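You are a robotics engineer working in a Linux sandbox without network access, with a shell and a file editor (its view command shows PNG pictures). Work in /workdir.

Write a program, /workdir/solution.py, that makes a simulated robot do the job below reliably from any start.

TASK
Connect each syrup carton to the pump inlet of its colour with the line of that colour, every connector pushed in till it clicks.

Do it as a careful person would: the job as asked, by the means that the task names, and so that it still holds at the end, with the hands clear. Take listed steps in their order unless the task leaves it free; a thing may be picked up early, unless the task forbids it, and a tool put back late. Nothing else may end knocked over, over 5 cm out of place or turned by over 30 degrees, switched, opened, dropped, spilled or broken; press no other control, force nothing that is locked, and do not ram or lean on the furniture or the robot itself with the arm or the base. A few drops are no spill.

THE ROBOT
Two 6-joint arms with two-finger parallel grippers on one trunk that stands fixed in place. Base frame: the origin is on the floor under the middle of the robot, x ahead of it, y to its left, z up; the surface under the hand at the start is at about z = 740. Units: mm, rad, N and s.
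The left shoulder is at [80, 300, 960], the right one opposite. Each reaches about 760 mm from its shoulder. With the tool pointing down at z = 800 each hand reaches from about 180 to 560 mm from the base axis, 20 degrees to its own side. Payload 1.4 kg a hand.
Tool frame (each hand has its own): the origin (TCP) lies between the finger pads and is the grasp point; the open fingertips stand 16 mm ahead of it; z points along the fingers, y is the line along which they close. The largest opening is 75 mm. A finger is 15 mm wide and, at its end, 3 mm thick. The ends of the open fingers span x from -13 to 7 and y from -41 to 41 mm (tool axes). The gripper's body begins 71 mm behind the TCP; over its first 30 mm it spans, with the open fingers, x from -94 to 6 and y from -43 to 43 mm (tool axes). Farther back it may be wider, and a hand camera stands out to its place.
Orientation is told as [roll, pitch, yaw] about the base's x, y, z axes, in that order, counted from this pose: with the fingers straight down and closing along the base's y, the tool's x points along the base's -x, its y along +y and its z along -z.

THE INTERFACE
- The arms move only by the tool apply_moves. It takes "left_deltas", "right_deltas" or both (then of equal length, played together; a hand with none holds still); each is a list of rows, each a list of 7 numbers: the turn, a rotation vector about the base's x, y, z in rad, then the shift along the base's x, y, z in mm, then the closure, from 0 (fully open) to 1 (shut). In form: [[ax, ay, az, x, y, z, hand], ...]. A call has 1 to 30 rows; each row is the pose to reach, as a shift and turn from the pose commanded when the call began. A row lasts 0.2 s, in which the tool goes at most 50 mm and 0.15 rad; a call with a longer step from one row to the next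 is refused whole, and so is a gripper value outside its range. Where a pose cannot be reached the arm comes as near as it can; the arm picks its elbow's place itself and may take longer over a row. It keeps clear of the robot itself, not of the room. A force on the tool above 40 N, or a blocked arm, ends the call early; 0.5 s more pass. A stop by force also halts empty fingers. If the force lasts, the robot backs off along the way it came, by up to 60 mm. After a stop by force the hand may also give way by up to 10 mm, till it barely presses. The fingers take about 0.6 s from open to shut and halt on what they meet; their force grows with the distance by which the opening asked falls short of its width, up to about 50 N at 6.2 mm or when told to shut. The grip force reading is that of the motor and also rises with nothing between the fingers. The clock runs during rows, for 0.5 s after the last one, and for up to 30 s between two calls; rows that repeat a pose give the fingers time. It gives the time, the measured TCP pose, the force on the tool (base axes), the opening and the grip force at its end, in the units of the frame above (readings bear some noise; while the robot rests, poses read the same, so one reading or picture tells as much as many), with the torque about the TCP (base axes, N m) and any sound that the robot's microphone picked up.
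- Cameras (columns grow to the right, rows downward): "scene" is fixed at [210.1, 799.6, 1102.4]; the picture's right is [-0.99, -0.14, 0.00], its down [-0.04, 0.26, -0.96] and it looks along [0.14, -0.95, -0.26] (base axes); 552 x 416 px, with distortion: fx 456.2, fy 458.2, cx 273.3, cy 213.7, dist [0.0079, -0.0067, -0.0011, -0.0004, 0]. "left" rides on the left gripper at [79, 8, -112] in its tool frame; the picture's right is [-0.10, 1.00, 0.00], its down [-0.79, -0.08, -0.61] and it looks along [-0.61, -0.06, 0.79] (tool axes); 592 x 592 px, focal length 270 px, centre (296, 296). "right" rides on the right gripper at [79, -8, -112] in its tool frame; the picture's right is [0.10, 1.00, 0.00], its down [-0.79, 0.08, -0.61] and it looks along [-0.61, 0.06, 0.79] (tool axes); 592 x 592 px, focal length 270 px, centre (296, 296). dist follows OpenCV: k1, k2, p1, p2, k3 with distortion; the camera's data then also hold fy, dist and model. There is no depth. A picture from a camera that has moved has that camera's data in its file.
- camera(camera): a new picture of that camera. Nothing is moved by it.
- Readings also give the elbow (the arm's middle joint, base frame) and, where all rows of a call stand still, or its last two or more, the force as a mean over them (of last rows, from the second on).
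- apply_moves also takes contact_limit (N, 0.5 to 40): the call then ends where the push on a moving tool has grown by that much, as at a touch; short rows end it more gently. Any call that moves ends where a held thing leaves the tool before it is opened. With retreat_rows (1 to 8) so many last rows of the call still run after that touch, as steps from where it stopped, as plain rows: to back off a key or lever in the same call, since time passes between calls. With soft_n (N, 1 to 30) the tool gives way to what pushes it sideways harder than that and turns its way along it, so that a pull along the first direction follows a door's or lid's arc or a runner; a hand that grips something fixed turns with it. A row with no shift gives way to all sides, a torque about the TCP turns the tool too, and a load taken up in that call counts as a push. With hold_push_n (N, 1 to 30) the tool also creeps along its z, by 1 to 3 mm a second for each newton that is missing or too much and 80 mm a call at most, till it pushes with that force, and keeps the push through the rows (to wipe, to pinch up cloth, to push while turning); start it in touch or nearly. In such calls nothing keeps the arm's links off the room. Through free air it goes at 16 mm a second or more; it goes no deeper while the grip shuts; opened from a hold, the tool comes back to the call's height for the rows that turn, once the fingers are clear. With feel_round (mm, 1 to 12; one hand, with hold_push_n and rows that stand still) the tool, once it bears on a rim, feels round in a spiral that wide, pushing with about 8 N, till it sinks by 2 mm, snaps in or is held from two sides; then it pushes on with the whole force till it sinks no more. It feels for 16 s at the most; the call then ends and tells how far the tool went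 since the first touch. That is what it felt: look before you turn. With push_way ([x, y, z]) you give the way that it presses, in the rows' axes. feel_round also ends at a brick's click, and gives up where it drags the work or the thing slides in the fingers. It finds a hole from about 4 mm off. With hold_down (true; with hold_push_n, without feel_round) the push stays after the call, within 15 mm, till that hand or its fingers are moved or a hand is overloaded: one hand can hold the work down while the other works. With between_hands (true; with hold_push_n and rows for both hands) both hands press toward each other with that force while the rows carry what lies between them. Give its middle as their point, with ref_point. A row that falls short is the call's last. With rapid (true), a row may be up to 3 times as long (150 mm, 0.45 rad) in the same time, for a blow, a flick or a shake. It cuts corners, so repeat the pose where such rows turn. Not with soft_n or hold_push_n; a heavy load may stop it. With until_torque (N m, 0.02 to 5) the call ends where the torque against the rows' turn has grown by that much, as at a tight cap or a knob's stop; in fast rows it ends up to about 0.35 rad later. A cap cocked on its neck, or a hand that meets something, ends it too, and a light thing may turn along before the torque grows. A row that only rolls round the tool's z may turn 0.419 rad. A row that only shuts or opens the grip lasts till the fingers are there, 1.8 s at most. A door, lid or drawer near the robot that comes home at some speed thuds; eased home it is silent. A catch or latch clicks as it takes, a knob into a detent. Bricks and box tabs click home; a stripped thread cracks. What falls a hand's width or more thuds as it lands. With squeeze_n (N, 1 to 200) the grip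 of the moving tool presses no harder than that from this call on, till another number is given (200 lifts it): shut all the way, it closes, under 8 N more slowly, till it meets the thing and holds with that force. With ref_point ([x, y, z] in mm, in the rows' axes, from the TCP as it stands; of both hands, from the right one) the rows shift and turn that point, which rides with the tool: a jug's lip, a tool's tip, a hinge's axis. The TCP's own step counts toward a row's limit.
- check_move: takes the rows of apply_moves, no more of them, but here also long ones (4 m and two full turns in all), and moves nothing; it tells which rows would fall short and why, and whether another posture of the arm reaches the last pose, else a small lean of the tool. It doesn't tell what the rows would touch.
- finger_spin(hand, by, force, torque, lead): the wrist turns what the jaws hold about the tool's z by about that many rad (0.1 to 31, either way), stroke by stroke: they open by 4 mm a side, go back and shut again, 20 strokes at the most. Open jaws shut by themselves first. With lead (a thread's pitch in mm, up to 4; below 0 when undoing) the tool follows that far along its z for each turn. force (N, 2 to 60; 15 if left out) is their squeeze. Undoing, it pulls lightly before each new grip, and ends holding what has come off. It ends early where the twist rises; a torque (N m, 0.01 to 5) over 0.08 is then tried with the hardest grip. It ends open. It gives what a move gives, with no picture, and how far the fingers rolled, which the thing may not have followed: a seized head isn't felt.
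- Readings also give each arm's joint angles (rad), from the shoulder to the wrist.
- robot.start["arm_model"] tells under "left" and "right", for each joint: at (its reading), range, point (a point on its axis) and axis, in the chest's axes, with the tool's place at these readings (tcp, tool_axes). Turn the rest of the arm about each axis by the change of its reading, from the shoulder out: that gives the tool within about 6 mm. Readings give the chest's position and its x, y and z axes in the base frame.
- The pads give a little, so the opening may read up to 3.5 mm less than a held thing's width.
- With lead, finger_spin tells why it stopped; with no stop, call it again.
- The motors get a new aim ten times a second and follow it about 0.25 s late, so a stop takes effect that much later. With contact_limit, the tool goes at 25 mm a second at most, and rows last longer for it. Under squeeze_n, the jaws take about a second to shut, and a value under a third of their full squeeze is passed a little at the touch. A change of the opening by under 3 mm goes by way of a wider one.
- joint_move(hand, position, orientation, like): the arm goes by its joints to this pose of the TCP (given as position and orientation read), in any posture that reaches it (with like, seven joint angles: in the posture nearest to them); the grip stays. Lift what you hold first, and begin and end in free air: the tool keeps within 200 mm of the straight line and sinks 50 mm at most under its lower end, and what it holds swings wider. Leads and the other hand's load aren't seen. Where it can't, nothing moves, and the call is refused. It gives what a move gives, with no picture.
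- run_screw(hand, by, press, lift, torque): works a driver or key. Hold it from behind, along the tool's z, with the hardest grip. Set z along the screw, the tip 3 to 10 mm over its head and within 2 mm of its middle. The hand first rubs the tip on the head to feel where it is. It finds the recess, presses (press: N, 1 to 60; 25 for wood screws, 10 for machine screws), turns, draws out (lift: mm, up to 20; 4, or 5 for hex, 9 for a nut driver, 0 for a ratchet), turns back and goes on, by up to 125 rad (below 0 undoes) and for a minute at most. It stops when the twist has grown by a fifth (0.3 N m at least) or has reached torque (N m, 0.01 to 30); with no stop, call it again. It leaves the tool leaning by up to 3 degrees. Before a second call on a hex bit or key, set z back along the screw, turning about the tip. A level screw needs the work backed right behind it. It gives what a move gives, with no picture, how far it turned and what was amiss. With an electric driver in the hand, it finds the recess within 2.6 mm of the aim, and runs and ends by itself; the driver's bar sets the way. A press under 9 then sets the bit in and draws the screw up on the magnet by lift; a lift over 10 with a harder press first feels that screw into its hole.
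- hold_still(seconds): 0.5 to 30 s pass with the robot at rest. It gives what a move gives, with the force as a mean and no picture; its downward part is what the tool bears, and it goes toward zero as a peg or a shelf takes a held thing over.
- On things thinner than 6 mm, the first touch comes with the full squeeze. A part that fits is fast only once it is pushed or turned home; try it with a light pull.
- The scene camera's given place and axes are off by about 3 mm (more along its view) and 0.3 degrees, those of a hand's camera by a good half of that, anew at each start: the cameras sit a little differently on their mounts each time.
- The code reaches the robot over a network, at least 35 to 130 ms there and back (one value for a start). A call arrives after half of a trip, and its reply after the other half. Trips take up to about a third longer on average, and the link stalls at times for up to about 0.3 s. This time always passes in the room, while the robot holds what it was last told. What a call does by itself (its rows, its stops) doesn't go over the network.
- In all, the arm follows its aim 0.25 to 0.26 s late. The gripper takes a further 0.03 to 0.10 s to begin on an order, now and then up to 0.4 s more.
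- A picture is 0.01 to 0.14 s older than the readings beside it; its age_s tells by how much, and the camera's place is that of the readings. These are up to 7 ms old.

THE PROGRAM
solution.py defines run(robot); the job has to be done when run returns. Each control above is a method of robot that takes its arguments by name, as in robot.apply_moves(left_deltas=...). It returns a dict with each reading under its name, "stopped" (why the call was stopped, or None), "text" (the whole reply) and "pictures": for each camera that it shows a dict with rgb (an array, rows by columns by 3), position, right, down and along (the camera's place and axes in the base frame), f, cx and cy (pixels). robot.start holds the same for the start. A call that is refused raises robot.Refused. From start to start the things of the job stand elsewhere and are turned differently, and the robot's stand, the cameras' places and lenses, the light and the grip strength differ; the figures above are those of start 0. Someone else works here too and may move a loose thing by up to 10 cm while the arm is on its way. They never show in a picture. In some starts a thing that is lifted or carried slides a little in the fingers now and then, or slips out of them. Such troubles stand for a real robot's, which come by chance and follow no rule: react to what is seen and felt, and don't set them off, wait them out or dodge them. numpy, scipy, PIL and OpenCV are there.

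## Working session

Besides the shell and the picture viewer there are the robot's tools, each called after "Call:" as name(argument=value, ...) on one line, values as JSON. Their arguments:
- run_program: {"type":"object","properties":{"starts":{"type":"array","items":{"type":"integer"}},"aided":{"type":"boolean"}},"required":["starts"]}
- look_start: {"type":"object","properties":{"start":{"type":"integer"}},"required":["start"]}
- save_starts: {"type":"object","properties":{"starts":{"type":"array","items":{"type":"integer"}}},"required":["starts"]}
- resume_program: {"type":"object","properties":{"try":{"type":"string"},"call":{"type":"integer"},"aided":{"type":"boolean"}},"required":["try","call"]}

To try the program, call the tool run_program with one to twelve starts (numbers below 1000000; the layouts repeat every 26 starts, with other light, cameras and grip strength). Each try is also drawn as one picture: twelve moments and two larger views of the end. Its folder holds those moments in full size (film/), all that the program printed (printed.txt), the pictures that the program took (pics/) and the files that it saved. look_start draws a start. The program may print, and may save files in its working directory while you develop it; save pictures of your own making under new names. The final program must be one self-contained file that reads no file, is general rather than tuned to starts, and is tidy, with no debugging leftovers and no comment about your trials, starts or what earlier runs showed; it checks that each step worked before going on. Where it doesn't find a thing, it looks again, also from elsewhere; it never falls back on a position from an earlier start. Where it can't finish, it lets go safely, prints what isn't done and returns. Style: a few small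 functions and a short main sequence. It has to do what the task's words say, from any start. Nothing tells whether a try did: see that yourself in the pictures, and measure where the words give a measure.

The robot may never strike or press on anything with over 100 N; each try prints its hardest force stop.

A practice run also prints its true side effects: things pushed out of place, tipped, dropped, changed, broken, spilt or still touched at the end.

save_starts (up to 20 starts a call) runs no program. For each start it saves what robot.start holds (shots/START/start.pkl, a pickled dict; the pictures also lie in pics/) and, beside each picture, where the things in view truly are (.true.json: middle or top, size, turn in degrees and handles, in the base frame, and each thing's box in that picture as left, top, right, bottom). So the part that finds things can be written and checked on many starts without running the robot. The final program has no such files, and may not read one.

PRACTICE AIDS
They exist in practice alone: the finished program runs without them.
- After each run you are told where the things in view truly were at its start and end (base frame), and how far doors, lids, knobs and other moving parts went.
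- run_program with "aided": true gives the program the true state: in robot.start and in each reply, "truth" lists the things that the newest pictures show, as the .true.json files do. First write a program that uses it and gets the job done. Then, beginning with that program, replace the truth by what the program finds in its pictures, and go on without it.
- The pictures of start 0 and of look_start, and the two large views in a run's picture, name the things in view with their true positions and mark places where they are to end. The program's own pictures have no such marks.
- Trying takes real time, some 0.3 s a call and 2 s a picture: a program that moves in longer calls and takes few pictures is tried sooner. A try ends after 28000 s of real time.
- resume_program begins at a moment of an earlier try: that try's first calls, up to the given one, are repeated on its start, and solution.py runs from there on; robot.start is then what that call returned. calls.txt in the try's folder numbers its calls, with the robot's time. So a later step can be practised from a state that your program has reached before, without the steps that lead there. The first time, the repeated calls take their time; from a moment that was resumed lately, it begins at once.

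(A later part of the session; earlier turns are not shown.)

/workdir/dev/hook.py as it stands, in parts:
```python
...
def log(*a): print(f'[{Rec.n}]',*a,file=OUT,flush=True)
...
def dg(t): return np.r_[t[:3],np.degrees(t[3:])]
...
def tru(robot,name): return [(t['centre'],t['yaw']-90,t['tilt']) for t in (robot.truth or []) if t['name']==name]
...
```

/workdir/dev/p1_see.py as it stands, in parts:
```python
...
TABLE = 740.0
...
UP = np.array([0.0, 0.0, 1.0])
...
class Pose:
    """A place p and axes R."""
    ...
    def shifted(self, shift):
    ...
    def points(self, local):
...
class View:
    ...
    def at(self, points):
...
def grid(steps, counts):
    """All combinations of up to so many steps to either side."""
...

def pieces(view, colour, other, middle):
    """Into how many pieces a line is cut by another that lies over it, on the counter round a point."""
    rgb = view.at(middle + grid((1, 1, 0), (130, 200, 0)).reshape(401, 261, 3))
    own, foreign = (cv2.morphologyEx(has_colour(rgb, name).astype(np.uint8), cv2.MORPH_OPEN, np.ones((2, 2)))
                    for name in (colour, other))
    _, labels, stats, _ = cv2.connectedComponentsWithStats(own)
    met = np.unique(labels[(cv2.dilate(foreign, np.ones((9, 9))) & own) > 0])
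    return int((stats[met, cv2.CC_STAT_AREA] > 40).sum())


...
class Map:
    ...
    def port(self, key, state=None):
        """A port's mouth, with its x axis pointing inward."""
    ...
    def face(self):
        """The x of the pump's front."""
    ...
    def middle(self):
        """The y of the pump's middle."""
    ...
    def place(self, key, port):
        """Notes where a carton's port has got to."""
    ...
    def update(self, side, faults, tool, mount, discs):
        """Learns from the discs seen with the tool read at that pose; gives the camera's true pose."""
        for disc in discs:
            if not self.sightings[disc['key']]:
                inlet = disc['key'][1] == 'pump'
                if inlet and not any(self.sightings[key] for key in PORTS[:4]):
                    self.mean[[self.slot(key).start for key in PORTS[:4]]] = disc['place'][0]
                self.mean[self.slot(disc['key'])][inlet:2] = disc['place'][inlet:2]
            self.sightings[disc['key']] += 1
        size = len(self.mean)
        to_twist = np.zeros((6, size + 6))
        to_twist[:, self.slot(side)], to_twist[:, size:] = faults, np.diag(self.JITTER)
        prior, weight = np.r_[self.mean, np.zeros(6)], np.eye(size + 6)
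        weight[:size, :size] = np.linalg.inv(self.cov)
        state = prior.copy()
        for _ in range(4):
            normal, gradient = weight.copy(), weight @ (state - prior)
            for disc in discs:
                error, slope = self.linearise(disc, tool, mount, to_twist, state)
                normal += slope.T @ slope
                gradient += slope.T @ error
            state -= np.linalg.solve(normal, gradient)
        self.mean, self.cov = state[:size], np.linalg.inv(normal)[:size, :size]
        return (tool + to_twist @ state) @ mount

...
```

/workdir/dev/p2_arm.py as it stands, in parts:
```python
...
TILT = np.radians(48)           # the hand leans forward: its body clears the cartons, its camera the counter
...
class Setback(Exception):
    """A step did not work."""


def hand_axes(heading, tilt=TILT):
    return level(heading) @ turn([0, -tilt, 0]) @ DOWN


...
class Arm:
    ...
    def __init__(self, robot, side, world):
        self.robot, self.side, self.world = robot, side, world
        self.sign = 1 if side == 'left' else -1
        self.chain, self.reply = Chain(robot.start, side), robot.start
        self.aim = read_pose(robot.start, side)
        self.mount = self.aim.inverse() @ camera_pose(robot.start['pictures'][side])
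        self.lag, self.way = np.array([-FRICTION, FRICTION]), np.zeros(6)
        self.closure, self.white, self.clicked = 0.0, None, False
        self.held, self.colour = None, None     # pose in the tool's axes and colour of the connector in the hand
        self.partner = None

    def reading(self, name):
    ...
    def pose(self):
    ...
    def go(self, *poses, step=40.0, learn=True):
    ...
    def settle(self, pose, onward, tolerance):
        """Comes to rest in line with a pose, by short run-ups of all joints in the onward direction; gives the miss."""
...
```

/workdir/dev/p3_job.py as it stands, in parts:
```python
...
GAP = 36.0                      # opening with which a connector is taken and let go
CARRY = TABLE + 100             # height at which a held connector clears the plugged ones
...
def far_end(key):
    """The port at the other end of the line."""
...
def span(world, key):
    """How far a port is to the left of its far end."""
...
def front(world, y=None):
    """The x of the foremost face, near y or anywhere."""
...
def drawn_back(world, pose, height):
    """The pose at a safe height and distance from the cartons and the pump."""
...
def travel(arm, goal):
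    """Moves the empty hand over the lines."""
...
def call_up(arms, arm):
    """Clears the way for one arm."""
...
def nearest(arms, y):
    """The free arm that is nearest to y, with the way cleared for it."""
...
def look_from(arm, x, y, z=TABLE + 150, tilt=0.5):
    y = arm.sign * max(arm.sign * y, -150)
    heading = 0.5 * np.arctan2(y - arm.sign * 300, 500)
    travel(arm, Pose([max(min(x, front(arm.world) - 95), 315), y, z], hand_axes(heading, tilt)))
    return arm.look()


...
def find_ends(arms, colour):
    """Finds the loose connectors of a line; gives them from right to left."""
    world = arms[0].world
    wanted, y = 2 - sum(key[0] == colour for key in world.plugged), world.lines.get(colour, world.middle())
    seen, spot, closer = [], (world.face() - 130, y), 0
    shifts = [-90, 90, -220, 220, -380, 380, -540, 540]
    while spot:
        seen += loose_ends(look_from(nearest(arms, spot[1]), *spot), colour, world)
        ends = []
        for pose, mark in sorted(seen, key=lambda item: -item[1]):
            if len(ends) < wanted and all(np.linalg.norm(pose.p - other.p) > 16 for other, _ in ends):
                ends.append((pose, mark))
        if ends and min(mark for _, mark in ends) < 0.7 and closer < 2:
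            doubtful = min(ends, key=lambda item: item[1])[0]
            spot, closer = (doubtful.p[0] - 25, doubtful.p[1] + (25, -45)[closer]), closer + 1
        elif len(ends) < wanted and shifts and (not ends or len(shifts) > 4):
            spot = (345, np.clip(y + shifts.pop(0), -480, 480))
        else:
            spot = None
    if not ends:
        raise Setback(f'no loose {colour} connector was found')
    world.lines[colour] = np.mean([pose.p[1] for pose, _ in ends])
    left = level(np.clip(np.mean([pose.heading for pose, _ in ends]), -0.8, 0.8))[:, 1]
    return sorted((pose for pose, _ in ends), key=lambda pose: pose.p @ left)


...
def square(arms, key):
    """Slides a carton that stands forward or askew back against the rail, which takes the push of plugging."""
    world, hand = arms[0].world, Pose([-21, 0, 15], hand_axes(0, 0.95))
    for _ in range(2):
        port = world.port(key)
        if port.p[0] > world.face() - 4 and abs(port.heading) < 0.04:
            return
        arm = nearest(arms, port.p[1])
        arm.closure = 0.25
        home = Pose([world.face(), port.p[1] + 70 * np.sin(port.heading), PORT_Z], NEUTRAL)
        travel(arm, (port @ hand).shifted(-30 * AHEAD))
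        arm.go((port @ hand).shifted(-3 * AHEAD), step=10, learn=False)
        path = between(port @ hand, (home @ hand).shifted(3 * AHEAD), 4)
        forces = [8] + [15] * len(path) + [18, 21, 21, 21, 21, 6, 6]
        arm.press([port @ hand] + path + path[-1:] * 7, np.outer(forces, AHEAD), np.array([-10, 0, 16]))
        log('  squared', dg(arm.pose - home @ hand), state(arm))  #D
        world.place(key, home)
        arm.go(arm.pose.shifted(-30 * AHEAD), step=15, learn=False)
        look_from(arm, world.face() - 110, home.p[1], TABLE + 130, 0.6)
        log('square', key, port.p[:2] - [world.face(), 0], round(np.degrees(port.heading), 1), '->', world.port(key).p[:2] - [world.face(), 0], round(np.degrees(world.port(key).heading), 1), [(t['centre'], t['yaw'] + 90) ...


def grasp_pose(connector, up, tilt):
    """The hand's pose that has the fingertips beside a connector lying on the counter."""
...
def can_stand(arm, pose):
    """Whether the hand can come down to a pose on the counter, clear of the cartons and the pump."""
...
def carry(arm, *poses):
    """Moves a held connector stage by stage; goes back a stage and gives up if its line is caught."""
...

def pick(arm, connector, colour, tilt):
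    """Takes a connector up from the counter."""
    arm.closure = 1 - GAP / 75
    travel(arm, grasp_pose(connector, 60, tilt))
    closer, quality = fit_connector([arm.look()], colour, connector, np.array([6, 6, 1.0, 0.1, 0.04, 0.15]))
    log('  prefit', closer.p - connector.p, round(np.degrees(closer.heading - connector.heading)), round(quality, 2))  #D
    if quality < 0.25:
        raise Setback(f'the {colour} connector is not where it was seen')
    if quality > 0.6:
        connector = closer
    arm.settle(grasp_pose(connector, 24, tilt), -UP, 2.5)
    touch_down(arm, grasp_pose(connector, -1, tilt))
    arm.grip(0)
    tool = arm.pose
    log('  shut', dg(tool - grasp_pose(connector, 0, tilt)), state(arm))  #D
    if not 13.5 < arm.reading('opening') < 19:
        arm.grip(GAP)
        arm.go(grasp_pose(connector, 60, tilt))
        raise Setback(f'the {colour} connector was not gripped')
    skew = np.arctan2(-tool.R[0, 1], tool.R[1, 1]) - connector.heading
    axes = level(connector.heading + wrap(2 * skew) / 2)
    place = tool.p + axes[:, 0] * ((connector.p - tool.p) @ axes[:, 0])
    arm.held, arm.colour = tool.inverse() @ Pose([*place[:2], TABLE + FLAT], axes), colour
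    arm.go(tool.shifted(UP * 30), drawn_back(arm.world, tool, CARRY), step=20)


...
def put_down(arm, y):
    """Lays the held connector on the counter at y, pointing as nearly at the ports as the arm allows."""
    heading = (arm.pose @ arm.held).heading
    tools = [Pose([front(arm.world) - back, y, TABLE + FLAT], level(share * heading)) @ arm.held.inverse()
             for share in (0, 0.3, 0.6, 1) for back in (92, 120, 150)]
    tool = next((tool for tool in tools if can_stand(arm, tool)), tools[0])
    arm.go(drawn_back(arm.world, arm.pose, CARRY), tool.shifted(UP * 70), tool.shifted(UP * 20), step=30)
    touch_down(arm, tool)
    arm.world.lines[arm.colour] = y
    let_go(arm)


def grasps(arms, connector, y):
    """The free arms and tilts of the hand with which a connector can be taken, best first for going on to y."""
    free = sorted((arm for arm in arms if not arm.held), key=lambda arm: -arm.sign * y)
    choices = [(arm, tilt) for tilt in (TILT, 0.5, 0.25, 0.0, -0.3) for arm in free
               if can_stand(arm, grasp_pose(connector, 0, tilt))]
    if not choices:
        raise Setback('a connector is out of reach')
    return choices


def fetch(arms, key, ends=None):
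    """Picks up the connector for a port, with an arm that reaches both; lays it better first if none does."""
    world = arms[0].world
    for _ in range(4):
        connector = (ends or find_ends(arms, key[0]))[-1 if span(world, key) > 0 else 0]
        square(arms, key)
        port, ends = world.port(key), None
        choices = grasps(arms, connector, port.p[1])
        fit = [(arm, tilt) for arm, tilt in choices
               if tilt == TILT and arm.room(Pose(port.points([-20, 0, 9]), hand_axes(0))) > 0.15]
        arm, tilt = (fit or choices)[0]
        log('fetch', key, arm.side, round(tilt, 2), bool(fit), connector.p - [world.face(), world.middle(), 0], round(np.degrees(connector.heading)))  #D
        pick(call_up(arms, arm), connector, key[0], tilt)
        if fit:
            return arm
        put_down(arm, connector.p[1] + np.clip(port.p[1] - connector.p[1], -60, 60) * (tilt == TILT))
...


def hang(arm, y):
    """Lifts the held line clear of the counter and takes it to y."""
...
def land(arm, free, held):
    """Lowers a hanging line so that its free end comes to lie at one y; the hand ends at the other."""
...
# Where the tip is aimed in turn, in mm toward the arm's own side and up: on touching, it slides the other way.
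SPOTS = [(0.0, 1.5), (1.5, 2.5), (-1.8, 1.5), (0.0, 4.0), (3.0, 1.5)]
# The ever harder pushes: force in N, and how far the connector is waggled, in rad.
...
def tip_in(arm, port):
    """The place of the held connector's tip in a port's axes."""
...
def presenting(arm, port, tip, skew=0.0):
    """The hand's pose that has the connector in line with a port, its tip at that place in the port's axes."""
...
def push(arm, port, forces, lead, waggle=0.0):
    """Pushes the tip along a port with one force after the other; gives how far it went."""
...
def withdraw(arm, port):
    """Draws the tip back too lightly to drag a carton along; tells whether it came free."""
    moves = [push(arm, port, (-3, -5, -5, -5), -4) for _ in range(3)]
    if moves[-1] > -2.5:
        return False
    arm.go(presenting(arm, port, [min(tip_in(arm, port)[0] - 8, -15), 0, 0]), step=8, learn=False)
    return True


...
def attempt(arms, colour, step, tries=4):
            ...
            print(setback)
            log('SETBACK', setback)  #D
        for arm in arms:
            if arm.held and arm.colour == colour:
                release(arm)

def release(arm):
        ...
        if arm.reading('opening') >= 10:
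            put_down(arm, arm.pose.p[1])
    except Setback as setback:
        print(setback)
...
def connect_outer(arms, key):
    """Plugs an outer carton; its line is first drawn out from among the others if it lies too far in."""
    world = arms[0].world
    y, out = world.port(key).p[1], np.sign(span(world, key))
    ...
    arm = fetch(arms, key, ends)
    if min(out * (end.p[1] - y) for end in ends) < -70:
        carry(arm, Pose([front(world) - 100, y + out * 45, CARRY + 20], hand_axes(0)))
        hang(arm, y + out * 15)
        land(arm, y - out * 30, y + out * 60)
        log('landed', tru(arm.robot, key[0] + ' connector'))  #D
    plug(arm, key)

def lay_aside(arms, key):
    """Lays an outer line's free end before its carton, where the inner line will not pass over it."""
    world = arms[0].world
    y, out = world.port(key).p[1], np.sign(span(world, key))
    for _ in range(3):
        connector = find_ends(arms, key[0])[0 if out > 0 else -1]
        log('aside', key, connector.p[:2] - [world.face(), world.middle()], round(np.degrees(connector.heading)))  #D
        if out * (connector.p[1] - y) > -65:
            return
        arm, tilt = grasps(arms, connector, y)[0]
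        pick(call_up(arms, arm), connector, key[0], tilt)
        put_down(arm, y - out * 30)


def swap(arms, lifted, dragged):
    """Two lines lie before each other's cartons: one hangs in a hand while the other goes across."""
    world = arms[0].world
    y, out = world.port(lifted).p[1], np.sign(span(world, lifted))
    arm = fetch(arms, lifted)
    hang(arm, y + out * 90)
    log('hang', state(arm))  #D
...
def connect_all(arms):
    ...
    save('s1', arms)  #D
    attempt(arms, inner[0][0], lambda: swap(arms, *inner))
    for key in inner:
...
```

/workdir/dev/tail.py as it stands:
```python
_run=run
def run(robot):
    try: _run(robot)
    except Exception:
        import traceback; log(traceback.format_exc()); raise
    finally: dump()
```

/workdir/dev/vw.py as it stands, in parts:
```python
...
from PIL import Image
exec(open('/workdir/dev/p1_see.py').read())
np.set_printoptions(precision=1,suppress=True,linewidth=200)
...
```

```bash
cd /workdir; python3 - <<'E'
def edit(p,pairs):
    s=open(p).read()
    for a,b in pairs:
        assert s.count(a)==1,(s.count(a),a); s=s.replace(a,b)
    open(p,'w').write(s)
edit('/workdir/dev/p1_see.py',[
('''def pieces(view, colour, other, middle):
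    """Into how many pieces a line is cut by another that lies over it, on the counter round a point."""
    rgb = view.at(middle + grid((1, 1, 0), (130, 200, 0)).reshape(401, 261, 3))
''','''def pieces(view, colour, other, middle, reach):
    """Into how many pieces a line is cut by another that lies over it, on the counter round a point."""
    rgb = view.at([*middle[:2], TABLE + 4] + grid((1, 1, 0), (reach, reach, 0)).reshape(2 * reach + 1, -1, 3))
''')])
edit('/workdir/dev/p2_arm.py',[
('''    """A step did not work."""
''','''    """A step did not work."""


class DeadEnd(Setback):
    """A step did not work, and will not until something has changed."""
'''),
('''        self.partner = None
''','''        self.entry, self.partner = 0.0, None    # the y at which the hand came down for that connector; the other arm
''')])
edit('/workdir/dev/p3_job.py',[
('''    y = arm.sign * max(arm.sign * y, -150)
    heading = 0.5 * np.arctan2(y - arm.sign * 300, 500)
    travel(arm, Pose([max(min(x, front(arm.world) - 95), 315), y, z], hand_axes(heading, tilt)))
''','''    """Looks from about that place, without stretching the arm far across."""
    x = max(min(x, front(arm.world) - 95), 315)
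    heading = 0.5 * np.arctan2(y - arm.sign * 300, 500)
    y = arm.sign * max(arm.sign * y, 300 - np.sqrt(485 ** 2 - (x - 80) ** 2))
    travel(arm, Pose([x, y, z], hand_axes(heading, tilt)))
'''),
("raise Setback(f'no loose {colour} connector was found')","raise DeadEnd(f'no loose {colour} connector was found')"),
("key=lambda pose: pose.p @ left)\n","key=lambda pose: pose.points([-90, 0, 0]) @ left)\n"),
("[18, 21, 21, 21, 21, 6, 6]","[17, 19, 19, 19, 19, 6, 6]"),
('''def pick(arm, connector, colour, tilt):
    """Takes a connector up from the counter."""
    arm.closure = 1 - GAP / 75
    travel(arm, grasp_pose(connector, 60, tilt))
''','''def detour(world, connector):
    """How far to the side the hand must come down, so as to slide in under a plugged hose and not straddle it."""
    gaps = [world.port(key).p[1] - connector.p[1] for key in world.plugged]
    gap = min(gaps, key=abs, default=np.inf)
    if abs(gap) > 50:
        return np.zeros(3)
    return np.array([0, gap + 56 * np.sign(-90 * np.sin(connector.heading) - gap), 0])


def pick(arm, connector, colour, tilt):
    """Takes a connector up from the counter."""
    arm.closure, aside = 1 - GAP / 75, detour(arm.world, connector)
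    travel(arm, grasp_pose(connector, 60, tilt).shifted(aside))
'''),
('''    arm.settle(grasp_pose(connector, 24, tilt), -UP, 2.5)
''','''    low = grasp_pose(connector, 25, tilt)
    if aside.any():
        arm.go(low.shifted(aside), low, step=12)
        log('  slid in', aside, dg(arm.pose - low))  #D
    arm.settle(low, -UP, 2.5)
'''),
('''        arm.go(grasp_pose(connector, 60, tilt))
''','''        arm.go(low, low.shifted(aside), low.shifted(aside + UP * 40), step=20)
'''),
('''    arm.go(tool.shifted(UP * 30), drawn_back(arm.world, tool, CARRY), step=20)
''','''    arm.entry = place[1] + aside[1]
    arm.go(low, low.shifted(aside), drawn_back(arm.world, low.shifted(aside), CARRY), step=15)
'''),
("for back in (92, 120, 150)]","for back in (80, 110, 150)]"),
("raise Setback('a connector is out of reach')","raise DeadEnd('a connector is out of reach')"),
('''def fetch(arms, key, ends=None):
''','''def end_for(world, key, ends):
    """Which of a line's loose connectors goes to a port, so that the line does not cross itself."""
    return ends[-1 if span(world, key) > 0 else 0]


def fetch(arms, key, ends=None):
'''),
("connector = (ends or find_ends(arms, key[0]))[-1 if span(world, key) > 0 else 0]","connector = end_for(world, key, ends or find_ends(arms, key[0]))"),
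("SPOTS = [(0.0, 1.5), (1.5, 2.5), (-1.8, 1.5), (0.0, 4.0), (3.0, 1.5)]","SPOTS = [(0.0, 1.3), (0.0, -0.8), (1.8, 2.5), (-2.0, 1.5), (0.0, -3.0), (0.0, 5.0)]"),
('''    moves = [push(arm, port, (-3, -5, -5, -5), -4) for _ in range(3)]
    if moves[-1] > -2.5:
        return False
    arm.go(presenting(arm, port, [min(tip_in(arm, port)[0] - 8, -15), 0, 0]), step=8, learn=False)
    return True
''','''    for _ in range(4):
        push(arm, port, (-3, -5, -5, -5), -4)
        if tip_in(arm, port)[0] < -6:
            arm.go(presenting(arm, port, [min(tip_in(arm, port)[0] - 8, -15), 0, 0]), step=8, learn=False)
            return True
    return False
'''),
('''            log('SETBACK', setback)  #D
''','''            log('SETBACK', setback)  #D
            if isinstance(setback, DeadEnd):
                return
'''),
('''            put_down(arm, arm.pose.p[1])
''','''            tethered = any(colour == arm.colour for colour, _ in arm.world.plugged)
            put_down(arm, arm.entry if tethered else arm.pose.p[1])
'''),
('''    """Plugs an outer carton; its line is first drawn out from among the others if it lies too far in."""
''','''    """Plugs an outer carton; its line is first drawn outward from among the others if it lies far in."""
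'''),
('''    if min(out * (end.p[1] - y) for end in ends) < -70:
        carry(arm, Pose([front(world) - 100, y + out * 45, CARRY + 20], hand_axes(0)))
        hang(arm, y + out * 15)
        land(arm, y - out * 30, y + out * 60)
        log('landed', tru(arm.robot, key[0] + ' connector'))  #D
''','''    if min(out * (end.p[1] - y) for end in ends) < -90:
        carry(arm, Pose([front(world) - 75, y + out * 85, CARRY], hand_axes(0)))
        log('dragged', tru(arm.robot, key[0] + ' connector'))  #D
'''),
('''    """Lays an outer line's free end before its carton, where the inner line will not pass over it."""
    world = arms[0].world
    y, out = world.port(key).p[1], np.sign(span(world, key))
    for _ in range(3):
        connector = find_ends(arms, key[0])[0 if out > 0 else -1]
        log('aside', key, connector.p[:2] - [world.face(), world.middle()], round(np.degrees(connector.heading)))  #D
        if out * (connector.p[1] - y) > -65:
            return
        arm, tilt = grasps(arms, connector, y)[0]
        pick(call_up(arms, arm), connector, key[0], tilt)
        put_down(arm, y - out * 30)


def swap(arms, lifted, dragged):
    """Two lines lie before each other's cartons: one hangs in a hand while the other goes across."""
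    world = arms[0].world
    y, out = world.port(lifted).p[1], np.sign(span(world, lifted))
    arm = fetch(arms, lifted)
''','''    """Moves an outer line's free end outward if it lies where the inner line will be."""
    world = arms[0].world
    y, out = world.port(key).p[1], np.sign(span(world, key))
    connector = end_for(world, far_end(key), find_ends(arms, key[0]))
    log('aside', key, connector.p[:2] - [world.face(), world.middle()], round(np.degrees(connector.heading)))  #D
    if out * (y - connector.p[1]) > 130:
        arm, tilt = grasps(arms, connector, y)[0]
        pick(call_up(arms, arm), connector, key[0], tilt)
        put_down(arm, y - out * 70)


def swap_order(arms, keys):
    """Which of two lines is lifted: one that needs both arms to get at, else the one that lies on top."""
    world, ranks = arms[0].world, {}
    view = look_from(nearest(arms, world.middle()), world.face() - 170, world.middle(), TABLE + 230, 0.35)
    for key, other in (keys, keys[::-1]):
        connector = end_for(world, key, find_ends(arms, key[0]))
        easy = can_stand(arms[int(span(world, key) < 0)], grasp_pose(connector, 0, TILT))
        cuts = [pieces(view, key[0], other[0], connector.points([-back, 0, 0]), reach) for back, reach in ((45, 55), (110, 130))]
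        ranks[key] = easy, sum(max(count, 1) for count in cuts)
        log('rank', key, easy, cuts)  #D
    return sorted(keys, key=ranks.get)


def swap(arms, keys):
    """Two lines lie before each other's cartons: one hangs in a hand while the other goes across."""
    world = arms[0].world
    if world.plugged & set(keys):
        return
    lifted, dragged = swap_order(arms, keys)
    y, out = world.port(lifted).p[1], np.sign(span(world, lifted))
    arm = fetch(arms, lifted)
'''),
("lambda: swap(arms, *inner))","lambda: swap(arms, inner))"),
])
E
grep -n "def attempt" -A 40 dev/p3_job.py | head -60
```

```text
435:def attempt(arms, colour, step, tries=4):
436-    """Runs a step; after a setback lays down what is held of that line and begins afresh."""
437-    for _ in range(tries):
438-        try:
439-            return step()
440-        except Setback as setback:
441-            print(setback)
442-            log('SETBACK', setback)  #D
443-            if isinstance(setback, DeadEnd):
444-                return
445-        for arm in arms:
446-            if arm.held and arm.colour == colour:
447-                release(arm)
448-
449-
450-def release(arm):
451-    """Lays down the connector, if the hand still has it."""
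452-    try:
453-        if arm.reading('opening') >= 10:
454-            tethered = any(colour == arm.colour for colour, _ in arm.world.plugged)
455-            put_down(arm, arm.entry if tethered else arm.pose.p[1])
456-    except Setback as setback:
457-        print(setback)
458-    if arm.held:
459-        let_go(arm)
460-
461-
462-def connect(arms, key):
463-    if key not in arms[0].world.plugged:
464-        attempt(arms, key[0], lambda: plug(fetch(arms, key), key))
465-
466-
467-def connect_outer(arms, key):
468-    """Plugs an outer carton; its line is first drawn outward from among the others if it lies far in."""
469-    world = arms[0].world
470-    y, out = world.port(key).p[1], np.sign(span(world, key))
471-    ends = find_ends(arms, key[0])
472-    log('outer', key, [(end.p[:2] - [world.face(), world.middle()], round(np.degrees(end.heading))) for end in ends])  #D
473-    arm = fetch(arms, key, ends)
474-    if min(out * (end.p[1] - y) for end in ends) < -90:
475-        carry(arm, Pose([front(world) - 75, y + out * 85, CARRY], hand_axes(0)))
```

```bash
cd /workdir; wc -l dev/p1_see.py dev/p2_arm.py dev/p3_job.py dev/hook.py dev/tail.py; cat dev/build.sh
```

```text
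  538 dev/p1_see.py
  185 dev/p2_arm.py
  563 dev/p3_job.py
   56 dev/hook.py
    6 dev/tail.py
 1348 total
#!/bin/bash
# usage: build.sh part...   (always p1,p2 first)
cd /workdir; cat dev/p1_see.py dev/p2_arm.py > solution.py; for f in "$@"; do cat dev/$f.py >> solution.py; done; python3 -m py_compile solution.py && rm -rf __pycache__
```

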